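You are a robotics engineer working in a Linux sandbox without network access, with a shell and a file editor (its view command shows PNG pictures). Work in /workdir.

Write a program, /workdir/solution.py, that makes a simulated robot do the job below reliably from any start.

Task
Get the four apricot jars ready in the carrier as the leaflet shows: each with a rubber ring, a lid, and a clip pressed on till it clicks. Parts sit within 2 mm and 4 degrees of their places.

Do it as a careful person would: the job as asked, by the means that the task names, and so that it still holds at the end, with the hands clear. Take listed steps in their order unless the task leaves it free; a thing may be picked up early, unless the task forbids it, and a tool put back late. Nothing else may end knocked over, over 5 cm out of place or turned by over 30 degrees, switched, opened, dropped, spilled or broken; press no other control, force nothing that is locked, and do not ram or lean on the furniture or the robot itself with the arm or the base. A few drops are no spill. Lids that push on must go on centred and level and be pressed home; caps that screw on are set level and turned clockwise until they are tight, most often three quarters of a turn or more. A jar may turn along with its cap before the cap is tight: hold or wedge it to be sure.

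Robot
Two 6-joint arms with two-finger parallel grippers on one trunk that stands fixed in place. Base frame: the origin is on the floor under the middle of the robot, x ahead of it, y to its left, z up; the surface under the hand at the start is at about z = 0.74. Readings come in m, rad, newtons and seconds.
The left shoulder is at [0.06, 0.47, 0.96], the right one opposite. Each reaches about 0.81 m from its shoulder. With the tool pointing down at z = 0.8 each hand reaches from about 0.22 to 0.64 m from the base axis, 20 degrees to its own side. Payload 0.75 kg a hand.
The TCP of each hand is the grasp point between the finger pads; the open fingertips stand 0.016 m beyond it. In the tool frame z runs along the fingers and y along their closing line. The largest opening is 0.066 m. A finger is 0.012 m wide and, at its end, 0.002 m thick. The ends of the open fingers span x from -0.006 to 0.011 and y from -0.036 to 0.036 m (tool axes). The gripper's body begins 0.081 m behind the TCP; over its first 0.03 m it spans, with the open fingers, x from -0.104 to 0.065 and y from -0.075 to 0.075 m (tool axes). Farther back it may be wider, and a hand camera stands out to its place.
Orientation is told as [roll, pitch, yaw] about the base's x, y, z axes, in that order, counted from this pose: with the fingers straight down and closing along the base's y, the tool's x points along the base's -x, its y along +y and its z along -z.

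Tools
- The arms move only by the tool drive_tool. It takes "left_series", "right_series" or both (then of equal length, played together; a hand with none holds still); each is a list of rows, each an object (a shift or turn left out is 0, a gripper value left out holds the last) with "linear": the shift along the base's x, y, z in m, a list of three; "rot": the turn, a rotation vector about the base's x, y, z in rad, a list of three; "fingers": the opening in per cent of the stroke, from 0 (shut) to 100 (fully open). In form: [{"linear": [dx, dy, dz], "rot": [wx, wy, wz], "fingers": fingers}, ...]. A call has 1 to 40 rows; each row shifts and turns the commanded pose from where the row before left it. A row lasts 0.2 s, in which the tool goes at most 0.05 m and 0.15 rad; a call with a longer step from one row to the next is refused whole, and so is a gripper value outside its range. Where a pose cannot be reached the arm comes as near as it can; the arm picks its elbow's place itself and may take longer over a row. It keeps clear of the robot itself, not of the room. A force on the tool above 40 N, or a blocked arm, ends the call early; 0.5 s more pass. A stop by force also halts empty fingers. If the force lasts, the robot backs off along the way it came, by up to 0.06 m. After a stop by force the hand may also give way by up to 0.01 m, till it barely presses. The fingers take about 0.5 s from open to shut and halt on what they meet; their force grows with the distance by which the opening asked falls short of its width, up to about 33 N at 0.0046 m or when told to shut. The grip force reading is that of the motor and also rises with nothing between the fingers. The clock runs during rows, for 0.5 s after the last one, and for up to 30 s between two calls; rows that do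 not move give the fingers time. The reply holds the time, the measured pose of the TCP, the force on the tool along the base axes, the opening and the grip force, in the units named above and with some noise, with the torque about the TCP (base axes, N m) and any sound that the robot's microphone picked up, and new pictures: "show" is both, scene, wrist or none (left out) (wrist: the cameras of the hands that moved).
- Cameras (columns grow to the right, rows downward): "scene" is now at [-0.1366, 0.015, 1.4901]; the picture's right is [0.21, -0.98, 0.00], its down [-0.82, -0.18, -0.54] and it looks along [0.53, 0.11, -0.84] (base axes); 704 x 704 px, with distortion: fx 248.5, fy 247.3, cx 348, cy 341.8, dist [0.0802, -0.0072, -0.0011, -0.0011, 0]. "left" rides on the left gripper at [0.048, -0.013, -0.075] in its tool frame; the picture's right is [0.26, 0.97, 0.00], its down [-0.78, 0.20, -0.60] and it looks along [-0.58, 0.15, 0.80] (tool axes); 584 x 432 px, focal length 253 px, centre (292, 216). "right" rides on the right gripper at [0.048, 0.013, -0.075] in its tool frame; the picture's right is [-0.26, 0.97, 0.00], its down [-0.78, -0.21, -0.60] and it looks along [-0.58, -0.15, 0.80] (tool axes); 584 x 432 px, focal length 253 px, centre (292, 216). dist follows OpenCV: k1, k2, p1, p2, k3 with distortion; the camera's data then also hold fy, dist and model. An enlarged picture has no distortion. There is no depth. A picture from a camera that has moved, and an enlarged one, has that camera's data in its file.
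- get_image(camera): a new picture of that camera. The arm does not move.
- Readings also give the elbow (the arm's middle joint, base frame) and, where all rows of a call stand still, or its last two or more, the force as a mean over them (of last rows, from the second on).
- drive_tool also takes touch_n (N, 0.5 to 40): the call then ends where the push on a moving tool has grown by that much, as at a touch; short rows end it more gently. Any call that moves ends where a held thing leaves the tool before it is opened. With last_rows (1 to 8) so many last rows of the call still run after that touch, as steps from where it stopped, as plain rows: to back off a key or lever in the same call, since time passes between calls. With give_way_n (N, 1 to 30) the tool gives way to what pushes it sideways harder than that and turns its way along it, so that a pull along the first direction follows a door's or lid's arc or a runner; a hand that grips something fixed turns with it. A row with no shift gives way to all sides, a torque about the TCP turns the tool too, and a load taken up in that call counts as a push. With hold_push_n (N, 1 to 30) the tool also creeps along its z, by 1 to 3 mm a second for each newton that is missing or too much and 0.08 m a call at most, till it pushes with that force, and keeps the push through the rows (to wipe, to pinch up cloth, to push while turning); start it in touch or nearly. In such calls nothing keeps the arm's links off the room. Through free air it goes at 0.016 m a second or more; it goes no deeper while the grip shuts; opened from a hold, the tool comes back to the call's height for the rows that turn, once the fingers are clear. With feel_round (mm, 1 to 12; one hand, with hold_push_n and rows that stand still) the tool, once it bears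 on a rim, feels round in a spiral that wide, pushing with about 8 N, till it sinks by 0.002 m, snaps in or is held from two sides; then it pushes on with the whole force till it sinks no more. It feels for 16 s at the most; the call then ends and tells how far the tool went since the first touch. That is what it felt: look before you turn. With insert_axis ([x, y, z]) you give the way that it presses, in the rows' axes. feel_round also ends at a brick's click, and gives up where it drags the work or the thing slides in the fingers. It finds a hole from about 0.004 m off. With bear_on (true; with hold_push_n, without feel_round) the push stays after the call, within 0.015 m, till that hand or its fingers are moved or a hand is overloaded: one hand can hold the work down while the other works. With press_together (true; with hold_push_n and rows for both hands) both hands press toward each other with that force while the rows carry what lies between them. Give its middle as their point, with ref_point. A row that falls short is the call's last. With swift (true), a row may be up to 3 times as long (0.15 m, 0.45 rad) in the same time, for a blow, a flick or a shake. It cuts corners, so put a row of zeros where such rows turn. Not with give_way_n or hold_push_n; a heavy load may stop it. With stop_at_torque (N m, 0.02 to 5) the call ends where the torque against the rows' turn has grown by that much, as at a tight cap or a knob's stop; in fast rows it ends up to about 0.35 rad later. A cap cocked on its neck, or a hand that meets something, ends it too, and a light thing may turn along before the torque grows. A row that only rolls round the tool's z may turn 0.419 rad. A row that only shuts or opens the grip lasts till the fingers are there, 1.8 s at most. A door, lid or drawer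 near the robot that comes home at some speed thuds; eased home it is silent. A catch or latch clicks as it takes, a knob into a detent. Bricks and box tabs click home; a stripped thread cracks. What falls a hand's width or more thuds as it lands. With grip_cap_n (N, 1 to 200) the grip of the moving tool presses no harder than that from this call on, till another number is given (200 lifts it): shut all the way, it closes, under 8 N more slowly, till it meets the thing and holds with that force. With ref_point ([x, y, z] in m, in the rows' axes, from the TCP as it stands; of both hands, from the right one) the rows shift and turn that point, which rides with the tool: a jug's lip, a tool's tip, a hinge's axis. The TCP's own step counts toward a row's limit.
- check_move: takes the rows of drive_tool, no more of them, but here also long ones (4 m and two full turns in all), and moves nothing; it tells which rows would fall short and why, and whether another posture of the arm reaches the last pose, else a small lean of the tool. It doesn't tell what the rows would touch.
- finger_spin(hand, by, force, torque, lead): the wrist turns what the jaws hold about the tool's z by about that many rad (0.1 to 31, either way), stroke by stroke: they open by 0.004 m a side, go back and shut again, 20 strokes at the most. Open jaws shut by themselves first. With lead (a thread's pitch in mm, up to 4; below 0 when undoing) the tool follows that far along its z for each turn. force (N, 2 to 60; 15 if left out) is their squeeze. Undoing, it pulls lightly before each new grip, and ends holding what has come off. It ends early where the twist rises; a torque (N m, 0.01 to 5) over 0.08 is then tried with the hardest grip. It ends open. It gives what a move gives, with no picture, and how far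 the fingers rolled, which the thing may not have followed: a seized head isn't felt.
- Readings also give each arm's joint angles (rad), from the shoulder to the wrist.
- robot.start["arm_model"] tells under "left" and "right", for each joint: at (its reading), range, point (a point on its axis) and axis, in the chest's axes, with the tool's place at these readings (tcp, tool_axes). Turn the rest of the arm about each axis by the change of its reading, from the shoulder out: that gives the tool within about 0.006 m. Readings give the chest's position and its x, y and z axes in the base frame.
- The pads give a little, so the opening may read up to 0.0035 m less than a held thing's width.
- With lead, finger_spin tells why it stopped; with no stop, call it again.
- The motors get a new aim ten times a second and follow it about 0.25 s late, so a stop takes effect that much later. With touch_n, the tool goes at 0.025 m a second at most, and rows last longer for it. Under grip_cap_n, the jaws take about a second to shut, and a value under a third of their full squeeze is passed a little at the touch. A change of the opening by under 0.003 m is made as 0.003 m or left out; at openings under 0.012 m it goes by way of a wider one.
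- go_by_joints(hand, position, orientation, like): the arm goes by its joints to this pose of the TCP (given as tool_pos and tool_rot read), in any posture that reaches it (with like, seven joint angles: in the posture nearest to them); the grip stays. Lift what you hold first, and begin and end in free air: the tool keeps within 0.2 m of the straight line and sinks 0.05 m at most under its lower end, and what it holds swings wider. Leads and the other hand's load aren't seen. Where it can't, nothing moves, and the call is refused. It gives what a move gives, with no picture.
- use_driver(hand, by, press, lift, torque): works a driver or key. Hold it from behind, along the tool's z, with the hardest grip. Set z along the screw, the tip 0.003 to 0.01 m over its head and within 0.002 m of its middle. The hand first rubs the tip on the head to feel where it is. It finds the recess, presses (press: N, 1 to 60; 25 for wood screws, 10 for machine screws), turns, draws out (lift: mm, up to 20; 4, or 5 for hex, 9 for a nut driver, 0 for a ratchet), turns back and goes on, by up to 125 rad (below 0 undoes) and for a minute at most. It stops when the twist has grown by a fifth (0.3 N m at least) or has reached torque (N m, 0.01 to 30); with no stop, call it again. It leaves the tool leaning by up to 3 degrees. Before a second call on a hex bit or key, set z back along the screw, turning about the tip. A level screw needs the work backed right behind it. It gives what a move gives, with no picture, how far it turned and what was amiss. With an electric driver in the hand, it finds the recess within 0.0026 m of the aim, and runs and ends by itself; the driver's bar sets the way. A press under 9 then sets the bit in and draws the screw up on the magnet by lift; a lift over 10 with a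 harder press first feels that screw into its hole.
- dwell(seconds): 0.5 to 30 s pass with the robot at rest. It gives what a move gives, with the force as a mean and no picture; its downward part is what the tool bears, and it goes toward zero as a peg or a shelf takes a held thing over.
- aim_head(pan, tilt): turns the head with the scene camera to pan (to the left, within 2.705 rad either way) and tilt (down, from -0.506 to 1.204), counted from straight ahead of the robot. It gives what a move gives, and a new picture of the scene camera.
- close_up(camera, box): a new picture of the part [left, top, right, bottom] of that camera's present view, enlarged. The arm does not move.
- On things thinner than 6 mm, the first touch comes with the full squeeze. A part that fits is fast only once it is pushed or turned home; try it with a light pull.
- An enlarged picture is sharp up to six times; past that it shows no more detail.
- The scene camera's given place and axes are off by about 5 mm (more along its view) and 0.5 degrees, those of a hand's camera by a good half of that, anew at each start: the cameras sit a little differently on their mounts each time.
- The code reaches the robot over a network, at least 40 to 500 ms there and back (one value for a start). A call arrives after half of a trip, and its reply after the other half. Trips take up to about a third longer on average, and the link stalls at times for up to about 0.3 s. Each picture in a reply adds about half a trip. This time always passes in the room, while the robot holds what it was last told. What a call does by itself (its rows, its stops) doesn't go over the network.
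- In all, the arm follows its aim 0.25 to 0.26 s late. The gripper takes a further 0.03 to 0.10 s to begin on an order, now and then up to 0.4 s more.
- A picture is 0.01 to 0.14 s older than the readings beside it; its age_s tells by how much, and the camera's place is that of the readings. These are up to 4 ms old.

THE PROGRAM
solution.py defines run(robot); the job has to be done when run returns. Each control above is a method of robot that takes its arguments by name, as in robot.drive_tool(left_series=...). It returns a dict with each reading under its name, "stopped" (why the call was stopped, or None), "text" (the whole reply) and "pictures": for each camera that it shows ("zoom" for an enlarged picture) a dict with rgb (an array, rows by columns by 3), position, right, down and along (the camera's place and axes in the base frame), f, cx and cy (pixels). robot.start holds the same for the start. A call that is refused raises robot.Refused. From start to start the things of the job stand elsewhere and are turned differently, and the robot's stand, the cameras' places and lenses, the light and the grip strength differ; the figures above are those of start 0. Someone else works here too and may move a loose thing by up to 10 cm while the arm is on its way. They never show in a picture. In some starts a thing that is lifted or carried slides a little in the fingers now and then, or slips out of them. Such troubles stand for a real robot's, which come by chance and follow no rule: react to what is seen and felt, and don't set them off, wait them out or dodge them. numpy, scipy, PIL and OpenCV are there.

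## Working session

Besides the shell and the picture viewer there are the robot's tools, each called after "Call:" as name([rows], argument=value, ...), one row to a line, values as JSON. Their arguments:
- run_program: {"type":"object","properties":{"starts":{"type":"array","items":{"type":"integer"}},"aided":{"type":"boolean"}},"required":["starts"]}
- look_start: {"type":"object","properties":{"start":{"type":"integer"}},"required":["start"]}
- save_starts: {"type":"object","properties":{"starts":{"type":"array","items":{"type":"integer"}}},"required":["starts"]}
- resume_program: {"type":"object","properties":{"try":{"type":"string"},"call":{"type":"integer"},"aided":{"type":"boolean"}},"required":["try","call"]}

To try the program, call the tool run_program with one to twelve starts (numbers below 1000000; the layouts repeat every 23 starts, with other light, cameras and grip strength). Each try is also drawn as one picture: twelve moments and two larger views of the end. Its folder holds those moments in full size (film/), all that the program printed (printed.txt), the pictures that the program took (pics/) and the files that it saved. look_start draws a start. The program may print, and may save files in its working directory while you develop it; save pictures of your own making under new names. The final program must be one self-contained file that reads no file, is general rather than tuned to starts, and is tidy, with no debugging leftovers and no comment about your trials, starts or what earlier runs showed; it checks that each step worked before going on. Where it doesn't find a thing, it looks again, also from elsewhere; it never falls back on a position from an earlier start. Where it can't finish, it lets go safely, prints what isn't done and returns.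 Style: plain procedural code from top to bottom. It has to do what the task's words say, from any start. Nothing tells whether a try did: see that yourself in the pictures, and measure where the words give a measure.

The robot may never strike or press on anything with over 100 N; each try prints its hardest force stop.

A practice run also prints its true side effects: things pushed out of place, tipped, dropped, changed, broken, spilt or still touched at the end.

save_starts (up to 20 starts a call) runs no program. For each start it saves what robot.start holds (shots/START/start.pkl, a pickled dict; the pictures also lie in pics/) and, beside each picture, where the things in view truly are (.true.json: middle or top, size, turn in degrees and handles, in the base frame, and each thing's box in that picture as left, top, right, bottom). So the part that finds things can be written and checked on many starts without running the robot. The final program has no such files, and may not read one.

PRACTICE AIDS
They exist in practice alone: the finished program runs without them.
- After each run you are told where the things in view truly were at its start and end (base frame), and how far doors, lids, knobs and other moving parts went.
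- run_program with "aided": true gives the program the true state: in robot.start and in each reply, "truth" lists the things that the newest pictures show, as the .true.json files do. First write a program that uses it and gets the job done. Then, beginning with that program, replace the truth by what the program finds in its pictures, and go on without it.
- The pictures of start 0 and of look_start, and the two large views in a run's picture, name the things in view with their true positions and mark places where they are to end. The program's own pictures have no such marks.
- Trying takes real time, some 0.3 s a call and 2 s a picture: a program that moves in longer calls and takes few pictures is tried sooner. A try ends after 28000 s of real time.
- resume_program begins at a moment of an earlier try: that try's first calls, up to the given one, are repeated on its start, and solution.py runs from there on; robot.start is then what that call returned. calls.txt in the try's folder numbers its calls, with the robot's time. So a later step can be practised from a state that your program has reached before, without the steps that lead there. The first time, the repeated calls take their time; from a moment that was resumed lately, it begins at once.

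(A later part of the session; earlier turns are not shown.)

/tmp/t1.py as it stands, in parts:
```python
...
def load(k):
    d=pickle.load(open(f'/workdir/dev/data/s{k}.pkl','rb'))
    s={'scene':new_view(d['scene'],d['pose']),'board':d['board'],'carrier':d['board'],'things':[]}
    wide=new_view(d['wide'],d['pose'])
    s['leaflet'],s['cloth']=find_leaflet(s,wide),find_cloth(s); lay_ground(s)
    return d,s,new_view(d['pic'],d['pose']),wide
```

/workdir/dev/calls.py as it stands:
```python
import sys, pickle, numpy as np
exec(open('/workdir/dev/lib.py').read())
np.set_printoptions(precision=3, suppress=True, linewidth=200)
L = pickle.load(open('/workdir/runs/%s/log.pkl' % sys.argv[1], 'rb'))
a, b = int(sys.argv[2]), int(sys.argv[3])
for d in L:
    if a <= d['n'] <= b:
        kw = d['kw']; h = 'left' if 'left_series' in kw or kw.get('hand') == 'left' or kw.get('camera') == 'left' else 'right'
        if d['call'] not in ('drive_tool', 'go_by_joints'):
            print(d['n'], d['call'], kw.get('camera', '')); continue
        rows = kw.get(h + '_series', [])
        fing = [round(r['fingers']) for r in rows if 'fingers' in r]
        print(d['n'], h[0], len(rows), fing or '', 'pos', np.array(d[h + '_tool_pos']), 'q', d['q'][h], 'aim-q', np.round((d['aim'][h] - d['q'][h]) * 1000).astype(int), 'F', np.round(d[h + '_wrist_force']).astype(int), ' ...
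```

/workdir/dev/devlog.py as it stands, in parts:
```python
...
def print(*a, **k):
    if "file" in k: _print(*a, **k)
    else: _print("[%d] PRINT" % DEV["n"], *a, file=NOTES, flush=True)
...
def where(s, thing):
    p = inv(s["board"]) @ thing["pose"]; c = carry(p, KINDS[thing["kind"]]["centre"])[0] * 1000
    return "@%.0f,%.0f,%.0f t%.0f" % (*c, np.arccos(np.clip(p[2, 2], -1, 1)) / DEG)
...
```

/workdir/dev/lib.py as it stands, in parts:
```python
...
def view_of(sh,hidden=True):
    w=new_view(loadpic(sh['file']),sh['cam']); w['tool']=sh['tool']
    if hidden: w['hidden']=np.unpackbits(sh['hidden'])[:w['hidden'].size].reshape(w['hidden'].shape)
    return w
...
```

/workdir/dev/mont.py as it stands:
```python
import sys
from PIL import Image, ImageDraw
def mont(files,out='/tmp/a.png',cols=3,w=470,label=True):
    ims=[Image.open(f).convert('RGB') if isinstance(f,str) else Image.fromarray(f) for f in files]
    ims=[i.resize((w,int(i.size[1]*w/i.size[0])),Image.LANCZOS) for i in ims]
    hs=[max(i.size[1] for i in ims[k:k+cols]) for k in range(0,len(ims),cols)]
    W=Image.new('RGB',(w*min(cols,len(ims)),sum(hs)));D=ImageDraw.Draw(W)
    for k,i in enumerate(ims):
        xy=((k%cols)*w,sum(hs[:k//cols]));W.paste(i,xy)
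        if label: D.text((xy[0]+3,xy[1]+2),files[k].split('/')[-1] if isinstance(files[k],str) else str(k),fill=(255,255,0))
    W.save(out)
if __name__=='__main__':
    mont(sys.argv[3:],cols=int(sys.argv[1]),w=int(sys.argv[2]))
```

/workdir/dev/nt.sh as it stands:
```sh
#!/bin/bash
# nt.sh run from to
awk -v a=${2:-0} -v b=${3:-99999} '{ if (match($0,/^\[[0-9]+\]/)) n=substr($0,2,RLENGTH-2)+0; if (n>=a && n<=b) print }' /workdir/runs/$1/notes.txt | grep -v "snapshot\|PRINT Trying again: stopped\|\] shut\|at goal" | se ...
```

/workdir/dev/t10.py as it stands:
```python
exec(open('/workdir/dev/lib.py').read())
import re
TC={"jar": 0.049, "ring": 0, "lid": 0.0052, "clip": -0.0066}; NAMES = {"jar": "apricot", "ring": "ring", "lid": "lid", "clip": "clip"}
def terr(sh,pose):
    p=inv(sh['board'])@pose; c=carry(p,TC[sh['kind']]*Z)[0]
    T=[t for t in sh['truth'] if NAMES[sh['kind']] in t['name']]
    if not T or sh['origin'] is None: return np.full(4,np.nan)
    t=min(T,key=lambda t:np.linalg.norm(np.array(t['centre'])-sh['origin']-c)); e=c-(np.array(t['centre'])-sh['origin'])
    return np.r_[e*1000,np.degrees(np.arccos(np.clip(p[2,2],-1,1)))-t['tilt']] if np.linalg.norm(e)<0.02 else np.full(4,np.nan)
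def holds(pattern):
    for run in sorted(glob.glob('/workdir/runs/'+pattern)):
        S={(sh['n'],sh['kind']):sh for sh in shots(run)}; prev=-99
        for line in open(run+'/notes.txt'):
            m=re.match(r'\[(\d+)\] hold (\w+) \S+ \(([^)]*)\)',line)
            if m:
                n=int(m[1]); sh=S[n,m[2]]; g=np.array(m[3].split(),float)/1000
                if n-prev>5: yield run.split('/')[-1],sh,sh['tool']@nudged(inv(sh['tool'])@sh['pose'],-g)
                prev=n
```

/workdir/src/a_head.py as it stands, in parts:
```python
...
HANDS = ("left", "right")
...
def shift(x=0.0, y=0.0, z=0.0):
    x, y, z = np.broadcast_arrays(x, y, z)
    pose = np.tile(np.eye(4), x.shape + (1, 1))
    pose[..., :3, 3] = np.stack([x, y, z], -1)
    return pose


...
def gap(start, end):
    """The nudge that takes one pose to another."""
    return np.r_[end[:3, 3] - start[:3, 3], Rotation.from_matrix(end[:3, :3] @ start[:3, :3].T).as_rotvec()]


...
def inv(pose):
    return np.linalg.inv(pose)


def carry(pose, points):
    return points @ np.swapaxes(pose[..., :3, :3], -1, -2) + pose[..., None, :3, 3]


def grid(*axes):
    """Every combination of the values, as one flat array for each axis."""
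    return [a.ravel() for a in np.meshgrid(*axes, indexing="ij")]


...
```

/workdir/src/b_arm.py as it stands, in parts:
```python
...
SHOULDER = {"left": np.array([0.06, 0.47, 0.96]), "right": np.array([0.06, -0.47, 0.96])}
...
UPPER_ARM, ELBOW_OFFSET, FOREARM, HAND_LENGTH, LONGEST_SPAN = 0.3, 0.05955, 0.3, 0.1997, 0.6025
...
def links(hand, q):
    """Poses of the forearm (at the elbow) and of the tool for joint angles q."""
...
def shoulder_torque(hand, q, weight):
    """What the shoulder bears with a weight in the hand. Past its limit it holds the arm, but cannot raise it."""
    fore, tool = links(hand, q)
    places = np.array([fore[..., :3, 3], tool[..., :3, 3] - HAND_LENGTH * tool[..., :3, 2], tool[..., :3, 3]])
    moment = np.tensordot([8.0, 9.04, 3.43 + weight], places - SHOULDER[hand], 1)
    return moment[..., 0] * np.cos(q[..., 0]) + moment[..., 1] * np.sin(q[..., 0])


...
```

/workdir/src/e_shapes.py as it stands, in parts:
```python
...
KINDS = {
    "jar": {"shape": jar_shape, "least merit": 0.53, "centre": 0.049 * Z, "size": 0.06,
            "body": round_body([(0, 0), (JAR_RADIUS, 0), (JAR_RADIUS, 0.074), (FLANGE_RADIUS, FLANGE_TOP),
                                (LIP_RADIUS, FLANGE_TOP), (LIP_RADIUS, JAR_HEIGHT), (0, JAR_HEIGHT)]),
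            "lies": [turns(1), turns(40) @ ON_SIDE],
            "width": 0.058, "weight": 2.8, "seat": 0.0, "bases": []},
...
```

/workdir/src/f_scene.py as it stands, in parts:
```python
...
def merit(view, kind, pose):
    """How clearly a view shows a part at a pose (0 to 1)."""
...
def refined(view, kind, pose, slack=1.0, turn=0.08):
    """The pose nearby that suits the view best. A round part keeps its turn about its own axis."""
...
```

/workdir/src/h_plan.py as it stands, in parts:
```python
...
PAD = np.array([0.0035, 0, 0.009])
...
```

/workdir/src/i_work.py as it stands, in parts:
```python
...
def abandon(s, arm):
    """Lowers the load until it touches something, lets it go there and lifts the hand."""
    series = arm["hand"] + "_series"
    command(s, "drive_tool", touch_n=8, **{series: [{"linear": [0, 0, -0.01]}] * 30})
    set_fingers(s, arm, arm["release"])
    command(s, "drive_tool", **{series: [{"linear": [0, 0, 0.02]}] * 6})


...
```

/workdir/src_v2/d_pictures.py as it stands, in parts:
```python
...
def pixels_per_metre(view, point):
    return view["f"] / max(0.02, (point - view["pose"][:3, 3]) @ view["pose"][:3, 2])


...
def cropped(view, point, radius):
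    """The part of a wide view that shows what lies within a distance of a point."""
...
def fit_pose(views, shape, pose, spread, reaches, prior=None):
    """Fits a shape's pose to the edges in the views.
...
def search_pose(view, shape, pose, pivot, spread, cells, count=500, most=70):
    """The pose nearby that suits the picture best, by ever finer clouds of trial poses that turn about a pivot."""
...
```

View /tmp/a.png

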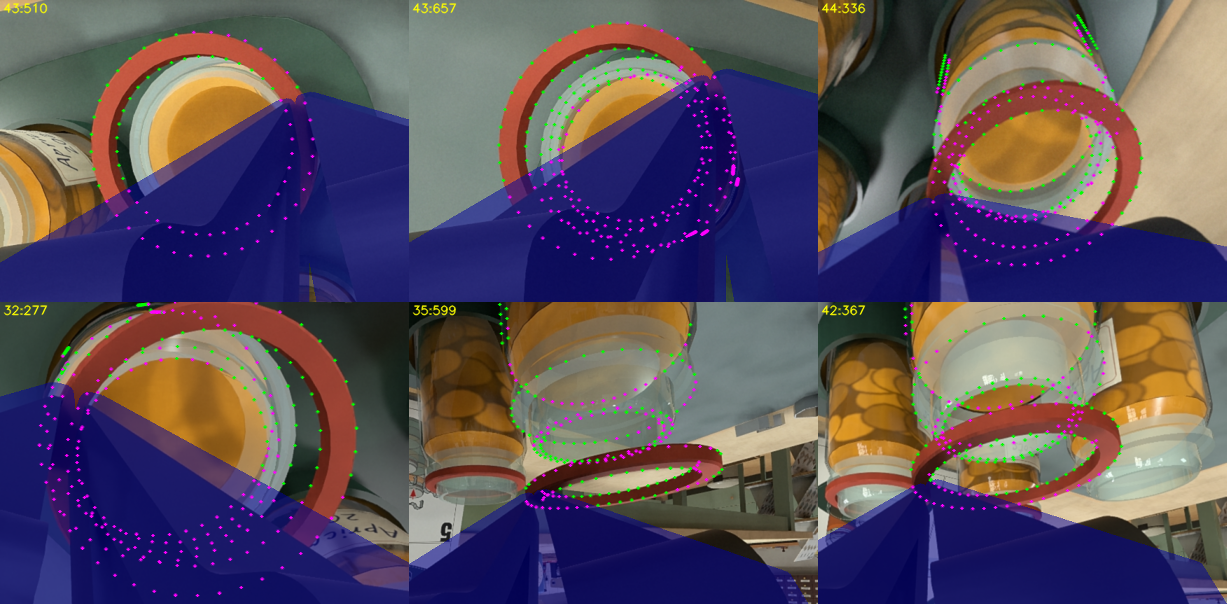

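```bash
cd /workdir; cat > /tmp/b6.py <<'E'
exec(open('/workdir/dev/t10.py').read())
def held(view,kind,pose,ss,fs):
    model=KINDS[kind]; centre=carry(pose,model['centre'])[0]; T=view['tool']
    view=cropped(view,centre,model['size']+0.01+3*ss[0]); cell=max(2,round(0.75*max(ss[0],0.025*max(ss[3:]))*pixels_per_metre(view,centre)))
    view=dict(view,pose=inv(T)@view['pose']); hold=inv(T)@pose
    local=carry(inv(hold),PAD)[0]
    shape=lambda eye:model['shape'](eye+local)-np.r_[local,np.zeros(8)]
    prior=hold@shift(*local)
    f=search_pose(view,shape,prior,PAD,np.array(ss),sorted({cell,(cell+1)//2,2,1})[::-1])
    return T@fit_pose([view],shape,f,np.array(fs),(3,2,2,1.5,1.5),prior)[0]@shift(*-local)
m=0.001
V={'ring':[([1*m]*3+[0.08]*3,[0.1*m]*3+[0.1]*3),([1*m]*3+[0.08]*3,[0.2*m]*3+[0.1]*3),([1*m]*3+[0.08]*3,[0.3*m,0.3*m,0.1*m]+[0.1]*3),([1*m]*3+[0.08]*3,[0.3*m,0.3*m,0.1*m]+[0.02]*3),([1*m]*3+[0.08]*3,[0.5*m,0.5*m,0.15*m]+[0.01]*3),([5*m,1*m,5*m]+[0.1,0.2,0.1],[5*m,1*m,5*m]+[0.1,0.2,0.1])]}
for k in ('jar','lid','clip'):
    V[k]=[([1.5*m,0.8*m,1.5*m,0.01,0.02,0.01],[3*m,1*m,3*m,0.02,0.04,0.02]),([1.5*m,0.8*m,1.5*m,0.01,0.02,0.01],[0.5*m,0.3*m,0.3*m,0.003,0.006,0.003]),([1.5*m,0.8*m,1.5*m,0.01,0.02,0.01],[1*m,0.5*m,1*m,0.005,0.02,0.005]),
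          ([5*m,1*m,5*m,0.015,0.15,0.015],[10*m,1*m,10*m,0.01,0.3,0.01]),([3*m,1*m,3*m,0.015,0.08,0.015],[5*m,1*m,5*m,0.005,0.1,0.005])]
R=[]
for run,sh,prior in list(holds('036*'))+list(holds('031*')):
    if sh['kind'] not in sys.argv[1:]: continue
    v=view_of(sh); k=sh['kind']
    P=[prior,sh['pose'],refined(v,k,prior,0.8,0.01)]+[held(v,k,prior,*a) for a in V[k]]
    R.append((k,run,sh['n'],np.array([np.r_[terr(sh,p),merit(v,k,p),1000*gap(inv(v['tool'])@prior,inv(v['tool'])@p)] for p in P])))
pickle.dump(R,open('/tmp/w/h2_%s.pkl'%sys.argv[1],'wb'))
for kind in sys.argv[1:]:
    r=np.array([x[3] for x in R if x[0]==kind]); print(kind,len(r))
    for i in range(r.shape[1]):
        e=r[:,i]; f=lambda a:np.nanpercentile(a,[50,90,97,100]).round(1)
        print('  %-2s xy'%i,f(np.hypot(e[:,0],e[:,1])),'z',np.nanpercentile(e[:,2],[0,10,50,90,100]).round(1),'tilt',f(abs(e[:,3])),'merit',np.percentile(e[:,4],[0,10,50]).round(2))
E
(python3 /tmp/b6.py ring jar > /tmp/o1 2>&1 &  python3 /tmp/b6.py lid clip > /tmp/o2 2>&1; wait); cat /tmp/o1 /tmp/o2
```

```text
ring 56
  0  xy [1.3 2.9 4.2 4.3] z [-2.8 -2.  -0.8 -0.3  1.6] tilt [1.  3.  5.2 5.8] merit [0.1  0.15 0.24]
  1  xy [0.8 2.3 2.8 5.3] z [-5.  -3.1 -0.9 -0.1  0.5] tilt [ 0.3  1.8  3.4 11. ] merit [0.48 0.54 0.59]
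  2  xy [0.9 1.9 4.3 7.4] z [-2.8 -2.  -0.7  0.1  0.6] tilt [0.4 1.5 3.2 5.8] merit [0.31 0.48 0.57]
  3  xy [0.8 1.7 2.5 3.5] z [-1.8 -1.3 -0.6  0.1  0.3] tilt [0.6 1.7 2.9 3.2] merit [0.32 0.44 0.53]
  4  xy [0.7 1.6 2.4 3.5] z [-1.7 -1.3 -0.6 -0.   0.3] tilt [0.4 1.6 2.8 3.4] merit [0.31 0.46 0.56]
  5  xy [0.7 1.6 2.2 3.4] z [-1.7 -1.2 -0.6  0.   0.6] tilt [0.4 1.1 2.3 3.6] merit [0.43 0.51 0.57]
  6  xy [0.8 2.1 3.  3.4] z [-2.  -1.3 -0.7 -0.   0.4] tilt [0.4 1.5 2.3 4.2] merit [0.38 0.48 0.55]
  7  xy [0.8 2.6 4.2 4.8] z [-2.7 -1.4 -0.7 -0.1  0.4] tilt [0.5 1.9 4.6 5.4] merit [0.25 0.45 0.54]
  8  xy [0.8 2.  3.6 5.5] z [-5.2 -3.1 -1.  -0.3  0.4] tilt [ 0.3  1.7  2.8 11. ] merit [0.31 0.5  0.58]
jar 73
  0  xy [0.9 1.6 2.1 2.9] z [-2.8 -1.5 -0.4  1.   4.9] tilt [ 0.4  0.7  2.3 11.1] merit [0.16 0.25 0.32]
  1  xy [0.6 1.3 2.4 6.6] z [-12.2  -1.1  -0.4   0.1   0.8] tilt [0.4 0.9 1.7 7.7] merit [0.39 0.47 0.56]
  2  xy [0.5 1.1 2.3 3.1] z [-3.4 -1.1 -0.5  0.   1.1] tilt [ 0.3  0.7  1.2 10.3] merit [0.36 0.47 0.57]
  3  xy [0.5 1.  2.5 4.2] z [-3.5 -1.1 -0.5  0.   0.3] tilt [ 0.4  0.8  1.1 11.9] merit [0.32 0.48 0.58]
  4  xy [0.5 1.  1.3 2.5] z [-1.8 -1.1 -0.5  0.   0.3] tilt [ 0.4  0.6  1.1 10.9] merit [0.29 0.47 0.57]
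  5  xy [0.5 0.9 2.5 3.9] z [-3.  -1.1 -0.4  0.   0.3] tilt [ 0.4  0.7  1.1 12.4] merit [0.32 0.47 0.57]
  6  xy [ 2.1  9.  11.6 14. ] z [-19.3 -13.2  -1.4   0.    2.2] tilt [ 1.3 10.4 22.6 24.3] merit [0.24 0.31 0.39]
  7  xy [0.6 3.1 4.5 5.1] z [-8.9 -2.9 -0.5  0.1  2.6] tilt [0.4 0.8 6.  7.5] merit [0.31 0.38 0.55]
lid 79
  0  xy [0.8 1.4 2.  3.1] z [-2.2 -1.3 -0.4  0.6  4.4] tilt [0.3 0.8 0.9 5.7] merit [0.09 0.16 0.31]
  1  xy [0.6 1.6 2.  2.1] z [-1.5 -1.1 -0.5 -0.   1.8] tilt [ 0.3  0.6  3.4 14. ] merit [0.59 0.67 0.75]
  2  xy [0.6 1.7 2.  2.1] z [-1.4 -1.1 -0.5 -0.1  2.4] tilt [0.3 0.6 0.8 5.1] merit [0.47 0.67 0.75]
  3  xy [0.6 1.4 1.9 2.1] z [-1.3 -1.1 -0.5 -0.   1.3] tilt [0.3 0.6 0.6 2.2] merit [0.62 0.67 0.75]
  4  xy [0.6 1.1 2.  2.1] z [-1.4 -0.9 -0.5  0.   4.2] tilt [0.3 0.7 0.8 5.8] merit [0.35 0.64 0.74]
  5  xy [0.6 1.3 1.9 2.1] z [-1.3 -1.  -0.5 -0.1  1.3] tilt [0.3 0.6 0.8 5.2] merit [0.5  0.65 0.74]
  6  xy [ 3.3  6.1 11.5 15.3] z [-10.9  -6.7  -3.5  -1.3  -0.2] tilt [ 2.3  8.  18.2 22.1] merit [0.25 0.35 0.49]
  7  xy [0.8 1.9 3.4 4.6] z [-5.8 -2.4 -0.7 -0.1  1.3] tilt [0.4 2.  3.9 7.4] merit [0.36 0.57 0.72]
clip 68
  0  xy [0.9 1.7 2.4 2.8] z [-3.1 -1.8 -0.9  0.   7. ] tilt [0.4 1.  2.1 3.9] merit [0.11 0.17 0.3 ]
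  1  xy [0.5 1.3 2.4 2.8] z [-1.7 -1.2 -0.8 -0.4 -0.1] tilt [0.3 0.6 0.7 0.9] merit [0.37 0.52 0.63]
  2  xy [0.5 1.4 2.1 2.6] z [-1.9 -1.2 -0.8 -0.4  2.6] tilt [0.3 0.6 1.6 2.4] merit [0.38 0.52 0.62]
  3  xy [0.5 1.3 2.1 2.6] z [-1.7 -1.2 -0.8 -0.4 -0.1] tilt [0.3 0.6 0.7 0.9] merit [0.39 0.52 0.63]
  4  xy [0.6 1.4 2.4 2.7] z [-2.4 -1.2 -0.7 -0.4  5.3] tilt [0.4 0.7 2.2 3.8] merit [0.32 0.51 0.61]
  5  xy [0.5 1.3 2.  2.6] z [-2.  -1.2 -0.8 -0.3 -0.1] tilt [0.3 0.6 0.9 3.4] merit [0.35 0.52 0.63]
  6  xy [ 1.   4.6 13.3 14.3] z [-6.7 -3.2 -1.3 -0.3  7.3] tilt [ 0.7  5.5 10.4 19.3] merit [0.27 0.37 0.5 ]
  7  xy [0.5 1.3 2.1 2.6] z [-1.7 -1.2 -0.7 -0.3 -0. ] tilt [0.3 0.7 1.1 2.1] merit [0.38 0.52 0.63]
```

```bash
cd /workdir; cat > /tmp/b7.py <<'E'
import pickle,glob,numpy as np
np.set_printoptions(precision=2,suppress=True,linewidth=220)
R=[]
for f in glob.glob('/tmp/w/h2_*.pkl'): R+=pickle.load(open(f,'rb'))
for kind,idx in (('ring',(5,)),('jar',(3,4,5)),('lid',(3,5)),('clip',(3,5))):
  rr=[x for x in R if x[0]==kind]; r=np.array([x[3] for x in rr])
  for i in idx:
    for margin in (0.07,0.12,0.18):
        free=r[:,1,4]>r[:,i,4]+margin
        e=np.where(free[:,None],r[:,1],r[:,i]); f=lambda a:np.nanpercentile(a,[50,90,97,100]).round(1)
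        print(kind,i,margin,'free',free.sum(),'xy',f(np.hypot(e[:,0],e[:,1])),'z',np.nanpercentile(e[:,2],[0,10,50,90,100]).round(1),'tilt',f(abs(e[:,3])),'merit',np.percentile(e[:,4],[0,5]).round(2))
  i=idx[0]
  for x in rr:
    a=x[3]
    if a[1,4]>a[i,4]+0.07 or np.hypot(*a[i,:2])>2.2 or abs(a[i,3])>2.5: print('    ',x[1][2:],x[2],'free',a[1,:5],a[1,5:].round(0),'kept',a[i,:5])
E
python3 /tmp/b7.py
```

```text
ring 5 0.07 free 6 xy [0.7 1.6 2.6 5.3] z [-3.6 -1.4 -0.6 -0.1  0.1] tilt [ 0.4  1.1  3.3 11. ] merit [0.48 0.51]
ring 5 0.12 free 2 xy [0.7 1.6 2.2 3.4] z [-2.  -1.3 -0.6 -0.   0.1] tilt [0.4 1.  1.7 3.6] merit [0.45 0.5 ]
ring 5 0.18 free 0 xy [0.7 1.6 2.2 3.4] z [-1.7 -1.2 -0.6  0.   0.6] tilt [0.4 1.1 2.3 3.6] merit [0.43 0.48]
     6_start25 319 free [ 1.31  0.41 -2.18 -1.33  0.61] [ -1.   1.   2. -17.  13.   7.] kept [ 0.27  0.3  -0.76 -0.07  0.53]
     6_start32 277 free [-0.14 -0.4  -3.55 -3.15  0.56] [   0.    0.    3. -102.    1.  -27.] kept [-0.01 -0.42 -0.73  2.13  0.48]
     6_start44 281 free [ 0.56  0.27 -2.02 -1.05  0.57] [ -2.  -0.   2.  65.   4. -26.] kept [ 0.17  0.24 -0.23  2.52  0.43]
     1_start16 308 free [-0.57  1.94 -3.9   1.32  0.58] [  -2.   -1.    4.   27. -139.   15.] kept [-0.33  1.   -0.27  3.59  0.53]
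     1_start8 388 free [ 0.23 -0.25 -1.02 -0.22  0.66] [ 2.  1.  2.  1.  4. -0.] kept [-0.8  -0.41  0.64  2.23  0.5 ]
     1_start8 424 free [-0.19 -0.5  -0.62  0.18  0.74] [  1.   1.  -1. -39.   4.  30.] kept [-0.41 -1.23  0.02  0.82  0.67]
     1_start9 525 free [ 1.78  5.   -3.63 11.    0.56] [  -0.    2.    2.   92. -277.   49.] kept [ 0.74  2.2  -1.66 -0.06  0.45]
     1_start9 662 free [-0.39  1.14  0.08  0.8   0.54] [  1.   2.  -3. -10.  -4.   9.] kept [ 0.07  3.39 -1.28  1.03  0.55]
jar 3 0.07 free 1 xy [0.5 1.  2.4 4.2] z [-1.6 -1.1 -0.5  0.   0.3] tilt [0.4 0.6 1.1 1.2] merit [0.42 0.47]
jar 3 0.12 free 1 xy [0.5 1.  2.4 4.2] z [-1.6 -1.1 -0.5  0.   0.3] tilt [0.4 0.6 1.1 1.2] merit [0.42 0.47]
jar 3 0.18 free 1 xy [0.5 1.  2.4 4.2] z [-1.6 -1.1 -0.5  0.   0.3] tilt [0.4 0.6 1.1 1.2] merit [0.42 0.47]
jar 4 0.07 free 3 xy [0.5 0.8 1.3 2.5] z [-1.6 -1.1 -0.5  0.   0.3] tilt [0.3 0.5 0.6 0.7] merit [0.4  0.46]
jar 4 0.12 free 2 xy [0.5 0.9 1.3 2.5] z [-1.6 -1.1 -0.4  0.   0.3] tilt [0.3 0.6 0.6 1.2] merit [0.4  0.45]
jar 4 0.18 free 2 xy [0.5 0.9 1.3 2.5] z [-1.6 -1.1 -0.4  0.   0.3] tilt [0.3 0.6 0.6 1.2] merit [0.4  0.45]
jar 5 0.07 free 3 xy [0.5 0.9 2.4 3.9] z [-1.6 -1.1 -0.4  0.   0.3] tilt [0.3 0.6 0.8 1.1] merit [0.42 0.47]
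jar 5 0.12 free 1 xy [0.5 0.9 2.4 3.9] z [-1.6 -1.1 -0.4  0.   0.3] tilt [0.4 0.6 1.1 1.2] merit [0.42 0.45]
jar 5 0.18 free 1 xy [0.5 0.9 2.4 3.9] z [-1.6 -1.1 -0.4  0.   0.3] tilt [0.4 0.6 1.1 1.2] merit [0.42 0.45]
     6_start24 115 free [ 0.16 -0.11  0.11  0.48  0.54] [ 1.  0. -0. -1.  0.  1.] kept [ 3.18  2.78 -0.49  1.09  0.48]
     6_start44 169 free [2.66 1.64 0.13 0.32 0.47] [-3.  1.  1. -1.  7.  2.] kept [2.76 1.68 0.14 1.12 0.48]
     1_start9 420 free [ 0.07  1.51 -1.07  0.13  0.52] [ -4.   1.   6.   7. 191.  -7.] kept [-2.42  0.43 -3.5  11.9   0.32]
     1_start9 446 free [ 2.27  1.04 -0.64  0.29  0.65] [ 0.  1. -1. -3. -0. -3.] kept [ 2.3   1.   -0.64  0.24  0.66]
lid 3 0.07 free 2 xy [0.6 1.5 1.9 2.1] z [-1.3 -1.1 -0.5 -0.1  1.3] tilt [0.3 0.6 0.6 3.4] merit [0.65 0.67]
lid 3 0.12 free 0 xy [0.6 1.4 1.9 2.1] z [-1.3 -1.1 -0.5 -0.   1.3] tilt [0.3 0.6 0.6 2.2] merit [0.62 0.66]
lid 3 0.18 free 0 xy [0.6 1.4 1.9 2.1] z [-1.3 -1.1 -0.5 -0.   1.3] tilt [0.3 0.6 0.6 2.2] merit [0.62 0.66]
lid 5 0.07 free 4 xy [0.6 1.4 1.9 2.1] z [-1.3 -1.  -0.5 -0.1  1.3] tilt [0.3 0.6 0.8 3.9] merit [0.64 0.65]
lid 5 0.12 free 1 xy [0.6 1.3 1.9 2.1] z [-1.3 -1.  -0.5 -0.1  1.3] tilt [0.3 0.6 0.7 0.9] merit [0.58 0.65]
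lid 5 0.18 free 1 xy [0.6 1.3 1.9 2.1] z [-1.3 -1.  -0.5 -0.1  1.3] tilt [0.3 0.6 0.7 0.9] merit [0.58 0.65]
     6_start32 612 free [-0.37 -0.24 -0.63 -0.09  0.69] [ -1.  -0.   1.  -9. -13.  -2.] kept [ 0.33 -0.99  1.26  0.58  0.62]
     6_start42 507 free [1.55 0.72 1.34 3.4  0.75] [  2.  -0.  -1. -72. -21. -19.] kept [1.39 0.42 1.28 1.6  0.65]
clip 3 0.07 free 0 xy [0.5 1.3 2.1 2.6] z [-1.7 -1.2 -0.8 -0.4 -0.1] tilt [0.3 0.6 0.7 0.9] merit [0.39 0.51]
clip 3 0.12 free 0 xy [0.5 1.3 2.1 2.6] z [-1.7 -1.2 -0.8 -0.4 -0.1] tilt [0.3 0.6 0.7 0.9] merit [0.39 0.51]
clip 3 0.18 free 0 xy [0.5 1.3 2.1 2.6] z [-1.7 -1.2 -0.8 -0.4 -0.1] tilt [0.3 0.6 0.7 0.9] merit [0.39 0.51]
clip 5 0.07 free 1 xy [0.5 1.3 2.  2.6] z [-1.7 -1.2 -0.8 -0.3 -0.1] tilt [0.3 0.6 0.8 1. ] merit [0.38 0.51]
clip 5 0.12 free 1 xy [0.5 1.3 2.  2.6] z [-1.7 -1.2 -0.8 -0.3 -0.1] tilt [0.3 0.6 0.8 1. ] merit [0.38 0.51]
clip 5 0.18 free 1 xy [0.5 1.3 2.  2.6] z [-1.7 -1.2 -0.8 -0.3 -0.1] tilt [0.3 0.6 0.8 1. ] merit [0.38 0.51]
     1_start9 1419 free [-0.01  2.65 -0.65  0.25  0.51] [ 0.  0.  0. -6. -1. -6.] kept [ 0.16  2.57 -0.54  0.28  0.53]
```

```bash
cd /workdir; W=170 bash dev/nt.sh 036_start32 680 745; python3 dev/calls.py 036_start32 696 728 | cut -c1-52,98-200
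```

```text
[681] see lid 0.90 moved (2.2 0.7 -0.3) err (-0.4 -0.2 -0.1) tilt 0/0 
[681] PLAN lid 1 @46,45,105 t0 left 2 2 tilt 15 cost 1.2 seat
[684] hover lid 0.72/0.77 moved (0.2 0.1 0.2) err (-0.3 -0.1 0.2) tilt 1/0 
[695] hold lid 0.59 (-1.7 -0.2 -0.3 -96.5 -245.4 -25.9) err (0.9 -0.4 -1.3) tilt 15/1 
[699] hold lid 0.80 (1.9 -0.3 -2.7 -60.1 19.0 -35.6) err (0.7 0.8 3.0) tilt 4/14 
[699] base jar 0.00 0 (0.0 0.0 0.0) err (1.3 0.2 -0.0) tilt 0/0 
[718] NOT LANDED (0.3 -0.8 3.1) F [ 4. -4.  9.] open 52.8
[718] PRINT Setback: the lid does not go into its place
[733] SEAT ring 1 0.22 (-0.2 0.3) tw 0.0 jar (-0.4 1.2) TRUE (2.0 1.0 0.4) tilt 0 yaw 5 jar (2.0 0.0 0.0)
[735] see ring 0.15 moved (-6.1 -1.1 1.6) err (-7.9 -0.6 1.2) tilt 10/0 
[735] PRINT Setback: the ring is not where it was put
[739] SEAT jar 1 0.36 (-0.4 1.2) tw 0.0 jar (-0.4 1.2) TRUE (2.0 0.0 0.0) tilt 0 yaw -31 jar (2.0 0.0 0.0)
[741] see jar 0.40 moved (1.2 -0.6 -0.6) err (-0.5 0.6 -0.6) tilt 9/0 
[741] PRINT Setback: the jar is not where it was put
696 l 40  pos [0.566 0.178 0.92 ] q [-0.629  0.633  4  -240  -550   150 -4459] F [ 9 -8 -1] op 52.8  
697 l 8  pos [0.573 0.172 0.89 ] q [-0.644  0.691  1  -251  -618   220 -4810] F [-2  2  0] op 52.8  
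698 l 4  pos [0.576 0.168 0.884] q [-0.644  0.713  1  -5  -2  10] F [ 4 -3 -1] op 52.8  
699 close_up left
700 l 5  pos [0.575 0.171 0.879] q [-0.656  0.753  1 75  -28 -105  -16] F [-1  1 -2] op 52.8  
701 l 7  pos [0.577 0.17  0.882] q [-0.656  0.754  1  -1 -22   3] F [-4  4 -2] op 52.8  
702 l 4  pos [0.577 0.169 0.875] q [-0.657  0.758  1  -8   5  14] F [-2  1  1] op 52.8  
703 l 7  pos [0.575 0.169 0.869] q [-0.66   0.763  1  -1 -17   5] F [ 2 -2 -1] op 52.8  
704 l 7  pos [0.576 0.169 0.869] q [-0.658  0.764  1  -1 -15  -4] F [1 0 1] op 52.8  
705 l 4  pos [0.578 0.169 0.867] q [-0.656  0.768  1  -3  -4   8] F [-3  3  2] op 52.8  
706 l 7  pos [0.578 0.168 0.867] q [-0.66   0.771  1  -6 -23   4] F [-4  1  4] op 52.8  
707 l 7  pos [0.578 0.167 0.867] q [-0.658  0.768  1  -2  -7  11] F [ 5 -4  6] op 52.8  
708 l 7  pos [0.577 0.169 0.867] q [-0.658  0.768  1  -2 -21   3] F [-6  5  4] op 52.8  
709 l 7  pos [0.577 0.169 0.867] q [-0.658  0.77   1  -1 -25   0] F [-7  6  4] op 52.8  
710 l 7  pos [0.578 0.168 0.867] q [-0.659  0.769  1  -8 -13  10] F [-4  2  6] op 52.8  
711 l 7  pos [0.578 0.168 0.867] q [-0.658  0.77   1  -3 -20   4] F [-2  0  7] op 52.8  
712 l 7  pos [0.577 0.169 0.866] q [-0.658  0.767  1  -5 -14   9] F [-2  0  7] op 52.8  
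713 l 7  pos [0.578 0.169 0.866] q [-0.658  0.772  1  -6 -21   6] F [0 0 8] op 52.8  
714 l 7  pos [0.577 0.169 0.866] q [-0.658  0.766  1  -6 -13  10] F [-5  2  6] op 52.8  
715 l 7  pos [0.578 0.168 0.866] q [-0.657  0.768  1 -9  9] F [ 6 -5  9] op 52.8  
716 l 7  pos [0.577 0.169 0.865] q [-0.658  0.768  1  -9 -13  11] F [ 1 -2  9] op 52.8  
717 l 7  pos [0.576 0.169 0.865] q [-0.658  0.769  1  -4 -15  12] F [-4  3  6] op 52.8  
718 l 7  pos [0.576 0.169 0.864] q [-0.658  0.771  1  -8 -12  13] F [ 4 -4  9] op 52.8  
719 l 2 [0] pos [0.576 0.169 0.864] q [-0.657  0.767 -8 -4 14] F [ 5 -6 10] op 52.8  
720 l 6  pos [0.572 0.17  0.875] q [-0.66   0.764  1  19 -79 -32] F [-2  2 -1] op 52.8  
721 l 5  pos [0.569 0.171 0.88 ] q [-0.661  0.763  1  11 -56 -20] F [ 2 -1  1] op 52.8  
722 l 5  pos [0.568 0.171 0.889] q [-0.662  0.763  1  12 -58 -24] F [-1  1  0] op 52.8  
723 l 11  pos [0.578 0.165 0.889] q [-0.681  0.829  6 -71 -72 233] F [-8  7  0] op 52.8  
724 l 4  pos [0.577 0.165 0.88 ] q [-0.684  0.83   0  -6  19  19] F [ 0 -1  1] op 52.8  
725 l 5  pos [0.577 0.166 0.863] q [-0.684  0.847  0 -12  22  23] F [-3  3  3] op 52.8  
726 l 2  pos [0.577 0.166 0.863] q [-0.684  0.847  0   0 -20  -3] F [ 0 -1  2] op 52.8  
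727 l 2 [100] pos [0.577 0.166 0.862] q [-0.684  0.89   9   1 -11   2] F [ 4 -3  2] op 65.8  
728 l 6  pos [0.576 0.161 0.888] q [-0.693  0.845  0 98   22 -110  -52] F [-5  4 -2] op 65.8  
```

```bash
cd /workdir; W=170 bash dev/nt.sh 036_start43 895 960; python3 dev/calls.py 036_start43 918 943 | cut -c1-52,98-200
```

```text
[895] see lid 0.91 moved (1.3 0.5 -0.3) err (-0.3 0.7 -0.1) tilt 0/0 
[895] inspect lid (1.4 0.3) 0.0 TRUE (1.0 1.0 -0.2) tilt 0 yaw -69
[899] SEAT lid 3 0.91 (1.8 0.1) tw 0.0 jar (-0.7 1.1) TRUE (1.0 1.0 -0.2) tilt 0 yaw -69 jar (-0.0 0.0 0.0)
[901] see lid 0.92 moved (-0.4 0.4 -0.3) err (-0.2 0.7 -0.1) tilt 0/0 
[901] PLAN lid 3 @-44,47,105 t0 right 5 22 tilt 22 cost 1.2 seat
[904] hover lid 0.79/0.79 moved (-0.1 -0.3 -0.3) err (-0.3 0.5 -0.4) tilt 0/0 
[912] landed 6 (-0.3 -0.8 0.3)
[917] hold lid 0.84 (1.3 0.1 0.4 -1.1 7.7 0.5) err (-0.7 0.8 -0.3) tilt 1/0 
[917] base jar 0.68 50 (0.2 0.4 0.0) err (-0.4 1.5 0.0) tilt 0/0 
[935] NOT LANDED (-1.2 -1.8 -1.8) F [5. 5. 2.] open 51.8
[935] PRINT Setback: the lid does not go into its place
[947] SEAT ring 3 0.20 (0.5 0.1) tw 0.0 jar (-0.7 1.1) TRUE (1.0 1.0 0.4) tilt 0 yaw -43 jar (1.0 1.0 0.0)
[949] see ring 0.13 moved (-4.5 -4.5 -4.2) err (-5.6 -4.3 -4.6) tilt 15/0 
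[949] PRINT Setback: the ring is not where it was put
[953] SEAT jar 3 0.52 (-0.7 1.1) tw 0.0 jar (-0.7 1.1) TRUE (1.0 1.0 0.0) tilt 0 yaw -100 jar (1.0 1.0 0.0)
[955] see jar 0.41 moved (0.5 0.7 7.7) err (-1.1 0.8 7.7) tilt 6/0 
[955] PRINT Setback: the jar is not where it was put
918 r 4  pos [ 0.5   -0.033  0.887] q [ 0.819  0.806-36   4  19  -6] F [3 4 0] op 51.8  
919 r 4  pos [ 0.499 -0.035  0.874] q [ 0.818  0.817-56  -1  28  -5] F [-3 -3 -1] op 51.8  
920 r 7  pos [ 0.499 -0.034  0.873] q [ 0.819  0.819-37  -3   5   1] F [-2 -3 -1] op 51.8  
921 r 7  pos [ 0.499 -0.034  0.876] q [ 0.819  0.813-42  -3   7  -1] F [3 2 0] op 51.8  
922 r 4  pos [ 0.5   -0.033  0.867] q [ 0.818  0.826-49  -4  29  -1] F [7 7 2] op 51.8  
923 r 7  pos [ 0.499 -0.034  0.868] q [ 0.818  0.823-38  -3   4  -2] F [-1 -2 -2] op 51.8  
924 r 7  pos [ 0.5   -0.033  0.867] q [ 0.819  0.828-31  -4   7   4] F [6 6 0] op 51.8  
925 r 7  pos [ 0.499 -0.034  0.868] q [ 0.818  0.823-38  -4   4   2] F [2 1 0] op 51.8  
926 r 7  pos [ 0.499 -0.035  0.868] q [ 0.818  0.821-42  -4   8   3] F [-4 -3 -1] op 51.8  
927 r 7  pos [ 0.498 -0.034  0.869] q [ 0.82   0.82 -41  -4   2  -2] F [ 0  1 -1] op 51.8  
928 r 7  pos [ 0.498 -0.034  0.867] q [ 0.82   0.819-47  -2  13  -2] F [ 0  0 -1] op 51.8  
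929 r 7  pos [ 0.499 -0.034  0.867] q [ 0.819  0.821-45  -5  11   2] F [7 7 2] op 51.8  
930 r 7  pos [ 0.499 -0.034  0.869] q [ 0.818  0.819-41  -3   8  -2] F [5 5 0] op 51.8  
931 r 7  pos [ 0.498 -0.035  0.867] q [ 0.819  0.82 -45  -3   8  -4] F [3 3 0] op 51.8  
932 r 7  pos [ 0.499 -0.034  0.867] q [ 0.819  0.82 -47  -1  16  -4] F [2 3 1] op 51.8  
933 r 7  pos [ 0.498 -0.035  0.867] q [ 0.818  0.819-48  -3  11   1] F [-3 -2  1] op 51.8  
934 r 7  pos [ 0.499 -0.035  0.867] q [ 0.818  0.822-41  -2   9  -8] F [2 2 1] op 51.8  
935 r 7  pos [ 0.498 -0.034  0.867] q [ 0.819  0.823-42  -3  12  -6] F [5 5 2] op 51.8  
936 r 2 [0] pos [ 0.499 -0.034  0.867] q [ 0.819  0.-1 -43  -2  13  -5] F [5 6 2] op 51.8  
937 r 6  pos [ 0.496 -0.037  0.891] q [ 0.819  0.792-14  -9 -58  11] F [-1 -1 -1] op 51.8  
938 r 14  pos [ 0.497 -0.035  0.884] q [ 0.748  0.8124  -30 -254    6  674] F [-4 -5 -2] op 51.8  
939 r 4  pos [ 0.498 -0.033  0.882] q [ 0.748  0.817-52   3  29   1] F [7 6 0] op 51.8  
940 r 4  pos [ 0.499 -0.032  0.866] q [ 0.746  0.833-67  -6  56   5] F [5 5 4] op 51.8  
941 r 2  pos [ 0.499 -0.033  0.867] q [ 0.746  0.832-36   0   9  -2] F [4 4 3] op 51.8  
942 r 2 [100] pos [ 0.499 -0.033  0.867] q [ 0.746    -6 -34   2   8  -3] F [-4 -4  0] op 65.8  
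943 r 6  pos [ 0.498 -0.034  0.893] q [ 0.746  0.807 10  11 -72 -13] F [4 4 0] op 65.8  
```

```bash
cd /workdir; W=150 bash dev/nt.sh 036_start43 960 1260 | grep -v "SEAT\|hover"| head -70; python3 dev/calls.py 036_start43 1100 1125 | cut -c1-46,88-200
```

```text
[1020] PRINT Setback: no jar is found
[1085] PRINT Setback: no jar is found
[1091] see clip 0.74 moved (-1.5 0.7 1.2) err ? 
[1091] PLAN clip 1 @-60,-165,17 t0 right 29 0 tilt 52 cost 4.9 seat
[1103] hold clip 0.69 (-0.5 0.1 1.9 2.1 -14.0 1.5) err ? 
[1103] base lid 0.89 39 (-0.1 -0.3 -0.0) err (0.2 -0.3 0.2) tilt 0/0 
[1117] NOT LANDED (-3.5 -4.9 -10.2) F [0. 0. 2.] open 61.3
[1117] PRINT Setback: the clip does not go into its place
[1122] PRINT Setback: the right hand does not come free
[1127] PRINT Setback: the right hand does not come free
[1140] gone clip @-60,-165,18 t0 0.3332126696832579
[1140] found clip @-54,-173,15 t0 0.75
[1142] see clip 0.73 moved (-1.6 0.8 1.9) err ? 
[1142] PLAN clip 1 @-56,-172,17 t0 right 29 0 tilt 52 cost 5.5 seat
[1156] landed 8 (0.4 -0.7 0.1)
[1161] hold clip 0.69 (0.7 0.0 0.4 -0.4 1.4 -14.8) err ? 
[1161] base lid 0.83 39 (-0.1 -0.0 0.0) err (0.4 0.0 0.2) tilt 0/0 
[1175] NOT LANDED (-3.1 -2.8 -9.6) F [ 4.  6. -1.] open 61.3
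[1175] PRINT Setback: the clip does not go into its place
[1187] gone clip @-56,-172,18 t0 0.29776772247360483
[1187] found clip @-32,-181,7 t89 0.63
[1189] see lid 0.91 moved (-0.3 -0.1 -0.3) err (-0.4 -0.0 -0.1) tilt 0/0 
[1189] PLAN lid 1 @44,44,105 t0 right 8 22 tilt 43 cost 1.6 seat
[1202] hold lid 0.75 (-0.7 0.1 0.8 7.4 -4.7 -6.9) err (0.1 1.2 -1.1) tilt 1/0 
[1202] base jar 0.50 49 (-2.7 1.0 -0.0) err (-1.4 0.8 -0.0) tilt 0/0 
[1214] see lid 0.91 moved (-2.6 0.9 -0.4) err (-0.2 0.7 -0.2) tilt 0/0 
[1214] inspect lid (2.7 0.4) 0.0 TRUE (-2.0 -1.0 -0.2) tilt 0 yaw -102
[1220] see lid 0.92 moved (-0.1 0.1 -0.5) err (-0.2 0.2 -0.3) tilt 0/0 
[1220] PLAN lid 1 @43,44,104 t0 right 8 22 tilt 43 cost 1.6 seat
[1233] hold lid 0.73 (-0.9 0.2 1.7 3.8 -5.1 -3.5) err (0.6 0.7 -1.2) tilt 1/0 
[1233] base jar 0.62 65 (-2.5 0.5 -0.1) err (-1.2 0.3 -0.1) tilt 0/0 
[1243] landed 5 (-0.3 -0.4 1.4)
[1248] see lid 0.92 moved (-2.2 1.7 -0.4) err (0.1 -0.6 -0.2) tilt 0/0 
[1248] inspect lid (2.8 0.4) 0.0 TRUE (-2.0 1.0 -0.2) tilt 0 yaw -131
[1254] see lid 0.93 moved (-0.2 0.3 -0.3) err (0.1 -0.7 -0.1) tilt 0/0 
[1254] PLAN lid 1 @43,45,105 t0 right 9 19 tilt 48 cost 1.6 seat
1100 r 6  pos [ 0.48  -0.243  0.816] q [ 0.722q [  7 110 -59 -55  29  71] F [ 0 -1 -1] op 61.3  
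1101 r 20  pos [ 0.578 -0.033  0.906] q [ 0.87-q [ -153  -428  1210 -1050  -270  1203] F [-4 -6 -2] op 61.3  
1102 r 5  pos [ 0.578 -0.034  0.89 ] q [ 0.88 q [  3 -17 -82  49  39 -79] F [ 4  7 -1] op 61.3  
1103 close_up right
1104 r 4  pos [ 0.575 -0.035  0.886] q [ 0.885q [ -2   2 -93  56  27 -71] F [-1  0 -2] op 61.3  
1105 r 7  pos [ 0.574 -0.038  0.882] q [ 0.885q [  2  -1 -89  35  26 -54] F [ 0 -1 -2] op 61.3  
1106 r 8  pos [ 0.575 -0.038  0.883] q [ 0.884q [  2   2 -85  33  25 -54] F [-3 -4 -1] op 61.3  
1107 r 8  pos [ 0.576 -0.038  0.879] q [ 0.883q [  2  -6 -74  32  26 -52] F [5 7 0] op 61.3  
1108 r 8  pos [ 0.576 -0.038  0.878] q [ 0.883q [  2  -8 -66  26  22 -49] F [-2 -4 -1] op 61.3  
1109 r 7  pos [ 0.575 -0.04   0.879] q [ 0.883q [  2  -1 -71  26  21 -47] F [-4 -4 -1] op 61.3  
1110 r 8  pos [ 0.575 -0.04   0.877] q [ 0.885q [  0  -4 -70  30  20 -49] F [-2 -3  0] op 61.3  
1111 r 7  pos [ 0.574 -0.04   0.877] q [ 0.885q [ -1  -4 -66  26  19 -47] F [-1 -2  0] op 61.3  
1112 r 7  pos [ 0.576 -0.042  0.879] q [ 0.882q [  2   2 -70  28  23 -50] F [0 0 0] op 61.3  
1113 r 8  pos [ 0.575 -0.042  0.879] q [ 0.884q [  0   2 -73  35  28 -57] F [-2 -3  0] op 61.3  
1114 r 8  pos [ 0.576 -0.043  0.879] q [ 0.883q [  1   2 -70  35  26 -61] F [1 3 3] op 61.3  
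1115 r 7  pos [ 0.575 -0.043  0.879] q [ 0.883q [  1   8 -77  35  32 -57] F [2 1 1] op 61.3  
1116 r 8  pos [ 0.575 -0.042  0.879] q [ 0.884q [  0   4 -66  33  25 -54] F [-1 -2  1] op 61.3  
1117 r 7  pos [ 0.576 -0.043  0.879] q [ 0.883q [  1   6 -71  37  29 -59] F [0 0 2] op 61.3  
1118 r 2 [0] pos [ 0.575 -0.043  0.879] q [ 0.im-q [  0   6 -71  37  26 -59] F [0 0 0] op 61.3  
1119 r 5  pos [ 0.571 -0.048  0.891] q [ 0.884q [ -1  42 -90   7  -1 -24] F [0 1 0] op 61.3  
1120 r 4  pos [ 0.567 -0.053  0.89 ] q [ 0.884q [  1  22 -96  12  17 -31] F [-4 -4  0] op 61.3  
1121 r 4  pos [ 0.564 -0.057  0.89 ] q [ 0.883q [  2  12 -79   8  11 -31] F [4 4 1] op 61.3  
1122 r 4  pos [ 0.56  -0.062  0.89 ] q [ 0.883q [  2   9 -72   9   7 -36] F [-1 -1 -1] op 61.3  
1123 r 2 [0] pos [ 0.56  -0.062  0.89 ] q [ 0.im-q [  2  -1 -61  24  26 -44] F [-1  0 -1] op 61.3  
1124 r 4  pos [ 0.556 -0.065  0.891] q [ 0.883q [  2   9 -70   5  10 -23] F [ 1  2 -1] op 61.3  
1125 r 4  pos [ 0.553 -0.068  0.894] q [ 0.883q [  2  15 -74   5  17 -20] F [ 3  3 -1] op 61.3  
```

```bash
cd /workdir; cat > /tmp/b8.py <<'E'
exec(open('/workdir/dev/lib.py').read())
import pickle
np.set_printoptions(precision=3, suppress=True, linewidth=200)
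L = pickle.load(open('/workdir/runs/036_start43/log.pkl','rb'))
for d in L:
    if d['n'] in (1102,1104,1105,1107,1110,1117,1119,1120,1122,1125,1126,1127,1128):
        q=d['q']['right']; a=d['aim']['right']; T=links('right',q)[1]; A=links('right',a)[1]
        sp=lambda T:np.linalg.norm(T[:3,3]-HAND_LENGTH*T[:3,2]-SHOULDER['right'])
        print(d['n'],q,a,'span %.4f aim %.4f'%(sp(T),sp(A)),'tq %.2f'%shoulder_torque('right',q,0), (A-T)[:3,3]*1000)
E
python3 /tmp/b8.py
```

```text
1102 [ 0.88   0.932  0.899 -0.915  0.874 -1.759] [ 0.883  0.915  0.817 -0.866  0.913 -1.838] span 0.5688 aim 0.5769 tq 9.61 [ 2.999  8.551 36.342]
1104 [ 0.885  0.931  0.92  -0.939  0.873 -1.74 ] [ 0.883  0.933  0.827 -0.883  0.9   -1.811] span 0.5666 aim 0.5759 tq 9.59 [ 6.249  9.41  27.2  ]
1105 [ 0.885  0.93   0.934 -0.944  0.873 -1.733] [ 0.887  0.929  0.845 -0.909  0.899 -1.787] span 0.5651 aim 0.5742 tq 9.57 [ 6.152 10.784 30.365]
1107 [ 0.883  0.943  0.919 -0.941  0.88  -1.735] [ 0.886  0.936  0.845 -0.909  0.906 -1.787] span 0.5667 aim 0.5742 tq 9.60 [ 4.847  8.788 28.36 ]
1110 [ 0.885  0.946  0.915 -0.939  0.897 -1.738] [ 0.885  0.942  0.845 -0.909  0.917 -1.787] span 0.5672 aim 0.5742 tq 9.60 [ 5.517  8.012 25.441]
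1117 [ 0.883  0.945  0.916 -0.946  0.906 -1.728] [ 0.884  0.95   0.845 -0.909  0.934 -1.787] span 0.5670 aim 0.5742 tq 9.59 [ 3.959  6.774 18.19 ]
1119 [ 0.884  0.908  0.935 -0.916  0.935 -1.763] [ 0.884  0.95   0.845 -0.909  0.934 -1.787] span 0.5650 aim 0.5742 tq 9.50 [ 9.261 11.711  5.834]
1120 [ 0.884  0.894  0.955 -0.901  0.948 -1.777] [ 0.885  0.916  0.859 -0.889  0.965 -1.808] span 0.5628 aim 0.5729 tq 9.44 [ 8.916 11.457 20.357]
1122 [ 0.883  0.874  0.977 -0.871  0.984 -1.794] [ 0.885  0.883  0.906 -0.862  0.991 -1.83 ] span 0.5602 aim 0.5681 tq 9.35 [ 7.015 11.042 19.667]
1125 [ 0.883  0.848  1.    -0.838  1.012 -1.826] [ 0.885  0.862  0.926 -0.833  1.029 -1.846] span 0.5576 aim 0.5659 tq 9.25 [ 7.188  9.157 16.765]
1126 [ 0.883  0.834  1.018 -0.822  1.025 -1.845] [ 0.886  0.852  0.934 -0.816  1.046 -1.867] span 0.5554 aim 0.5651 tq 9.19 [ 7.815 10.458 17.854]
1127 [ 0.884  0.825  1.029 -0.805  1.043 -1.861] [ 0.886  0.838  0.946 -0.801  1.059 -1.878] span 0.5540 aim 0.5637 tq 9.15 [ 8.409 11.796 20.391]
1128 [ 0.883  0.824  1.029 -0.805  1.043 -1.861] [ 0.887  0.827  0.963 -0.786  1.072 -1.897] span 0.5540 aim 0.5619 tq 9.15 [ 3.739  8.112 19.125]
```

```bash
cd /workdir; cat > /tmp/b9.py <<'E'
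exec(open('/workdir/dev/lib.py').read())
import pickle, matplotlib; matplotlib.use('Agg'); import matplotlib.pyplot as plt
fig,ax=plt.subplots(4,4,figsize=(15,10))
for k,st in enumerate((23,24,25,32,35,42,43,44)):
  L = pickle.load(open('/workdir/runs/036_start%d/log.pkl'%st,'rb'))
  for j,h in enumerate(HANDS):
    R=[]
    for d,nx in zip(L,L[1:]):
        if nx['call']=='close_up' and nx['kw']['camera']==h and d['call']=='drive_tool':
            q=d['q'][h]; a=nx['aim'][h]; f,T=links(h,q); w=2.8*(d['load'][h]=='jar')
            out=np.array([np.cos(q[0]),np.sin(q[0]),0])
            tq=(9.04*(T[:3,3]-HAND_LENGTH*T[:3,2]-f[:3,3])+(3.43+w)*(T[:3,3]-f[:3,3]))@out
            R.append((tq,1000*(a-q)[2],d['n']))
    R=np.array(R); A=ax.flat[2*k+j]; A.scatter(R[:,0],R[:,1],c=R[:,2],s=14,vmin=0,vmax=1500,cmap='jet'); A.set_title('%d %s'%(st,h)); A.set_ylim(-100,20); A.set_xlim(2.5,5.6); A.grid()
plt.tight_layout(); plt.savefig('/tmp/a.png',dpi=75)
E
python3 /tmp/b9.py
```

```text
Traceback (most recent call last):
  File "/tmp/b9.py", line 2, in <module>
    import pickle, matplotlib; matplotlib.use('Agg'); import matplotlib.pyplot as plt
    ^^^^^^^^^^^^^^^^^^^^^^^^^
ModuleNotFoundError: No module named 'matplotlib'
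```

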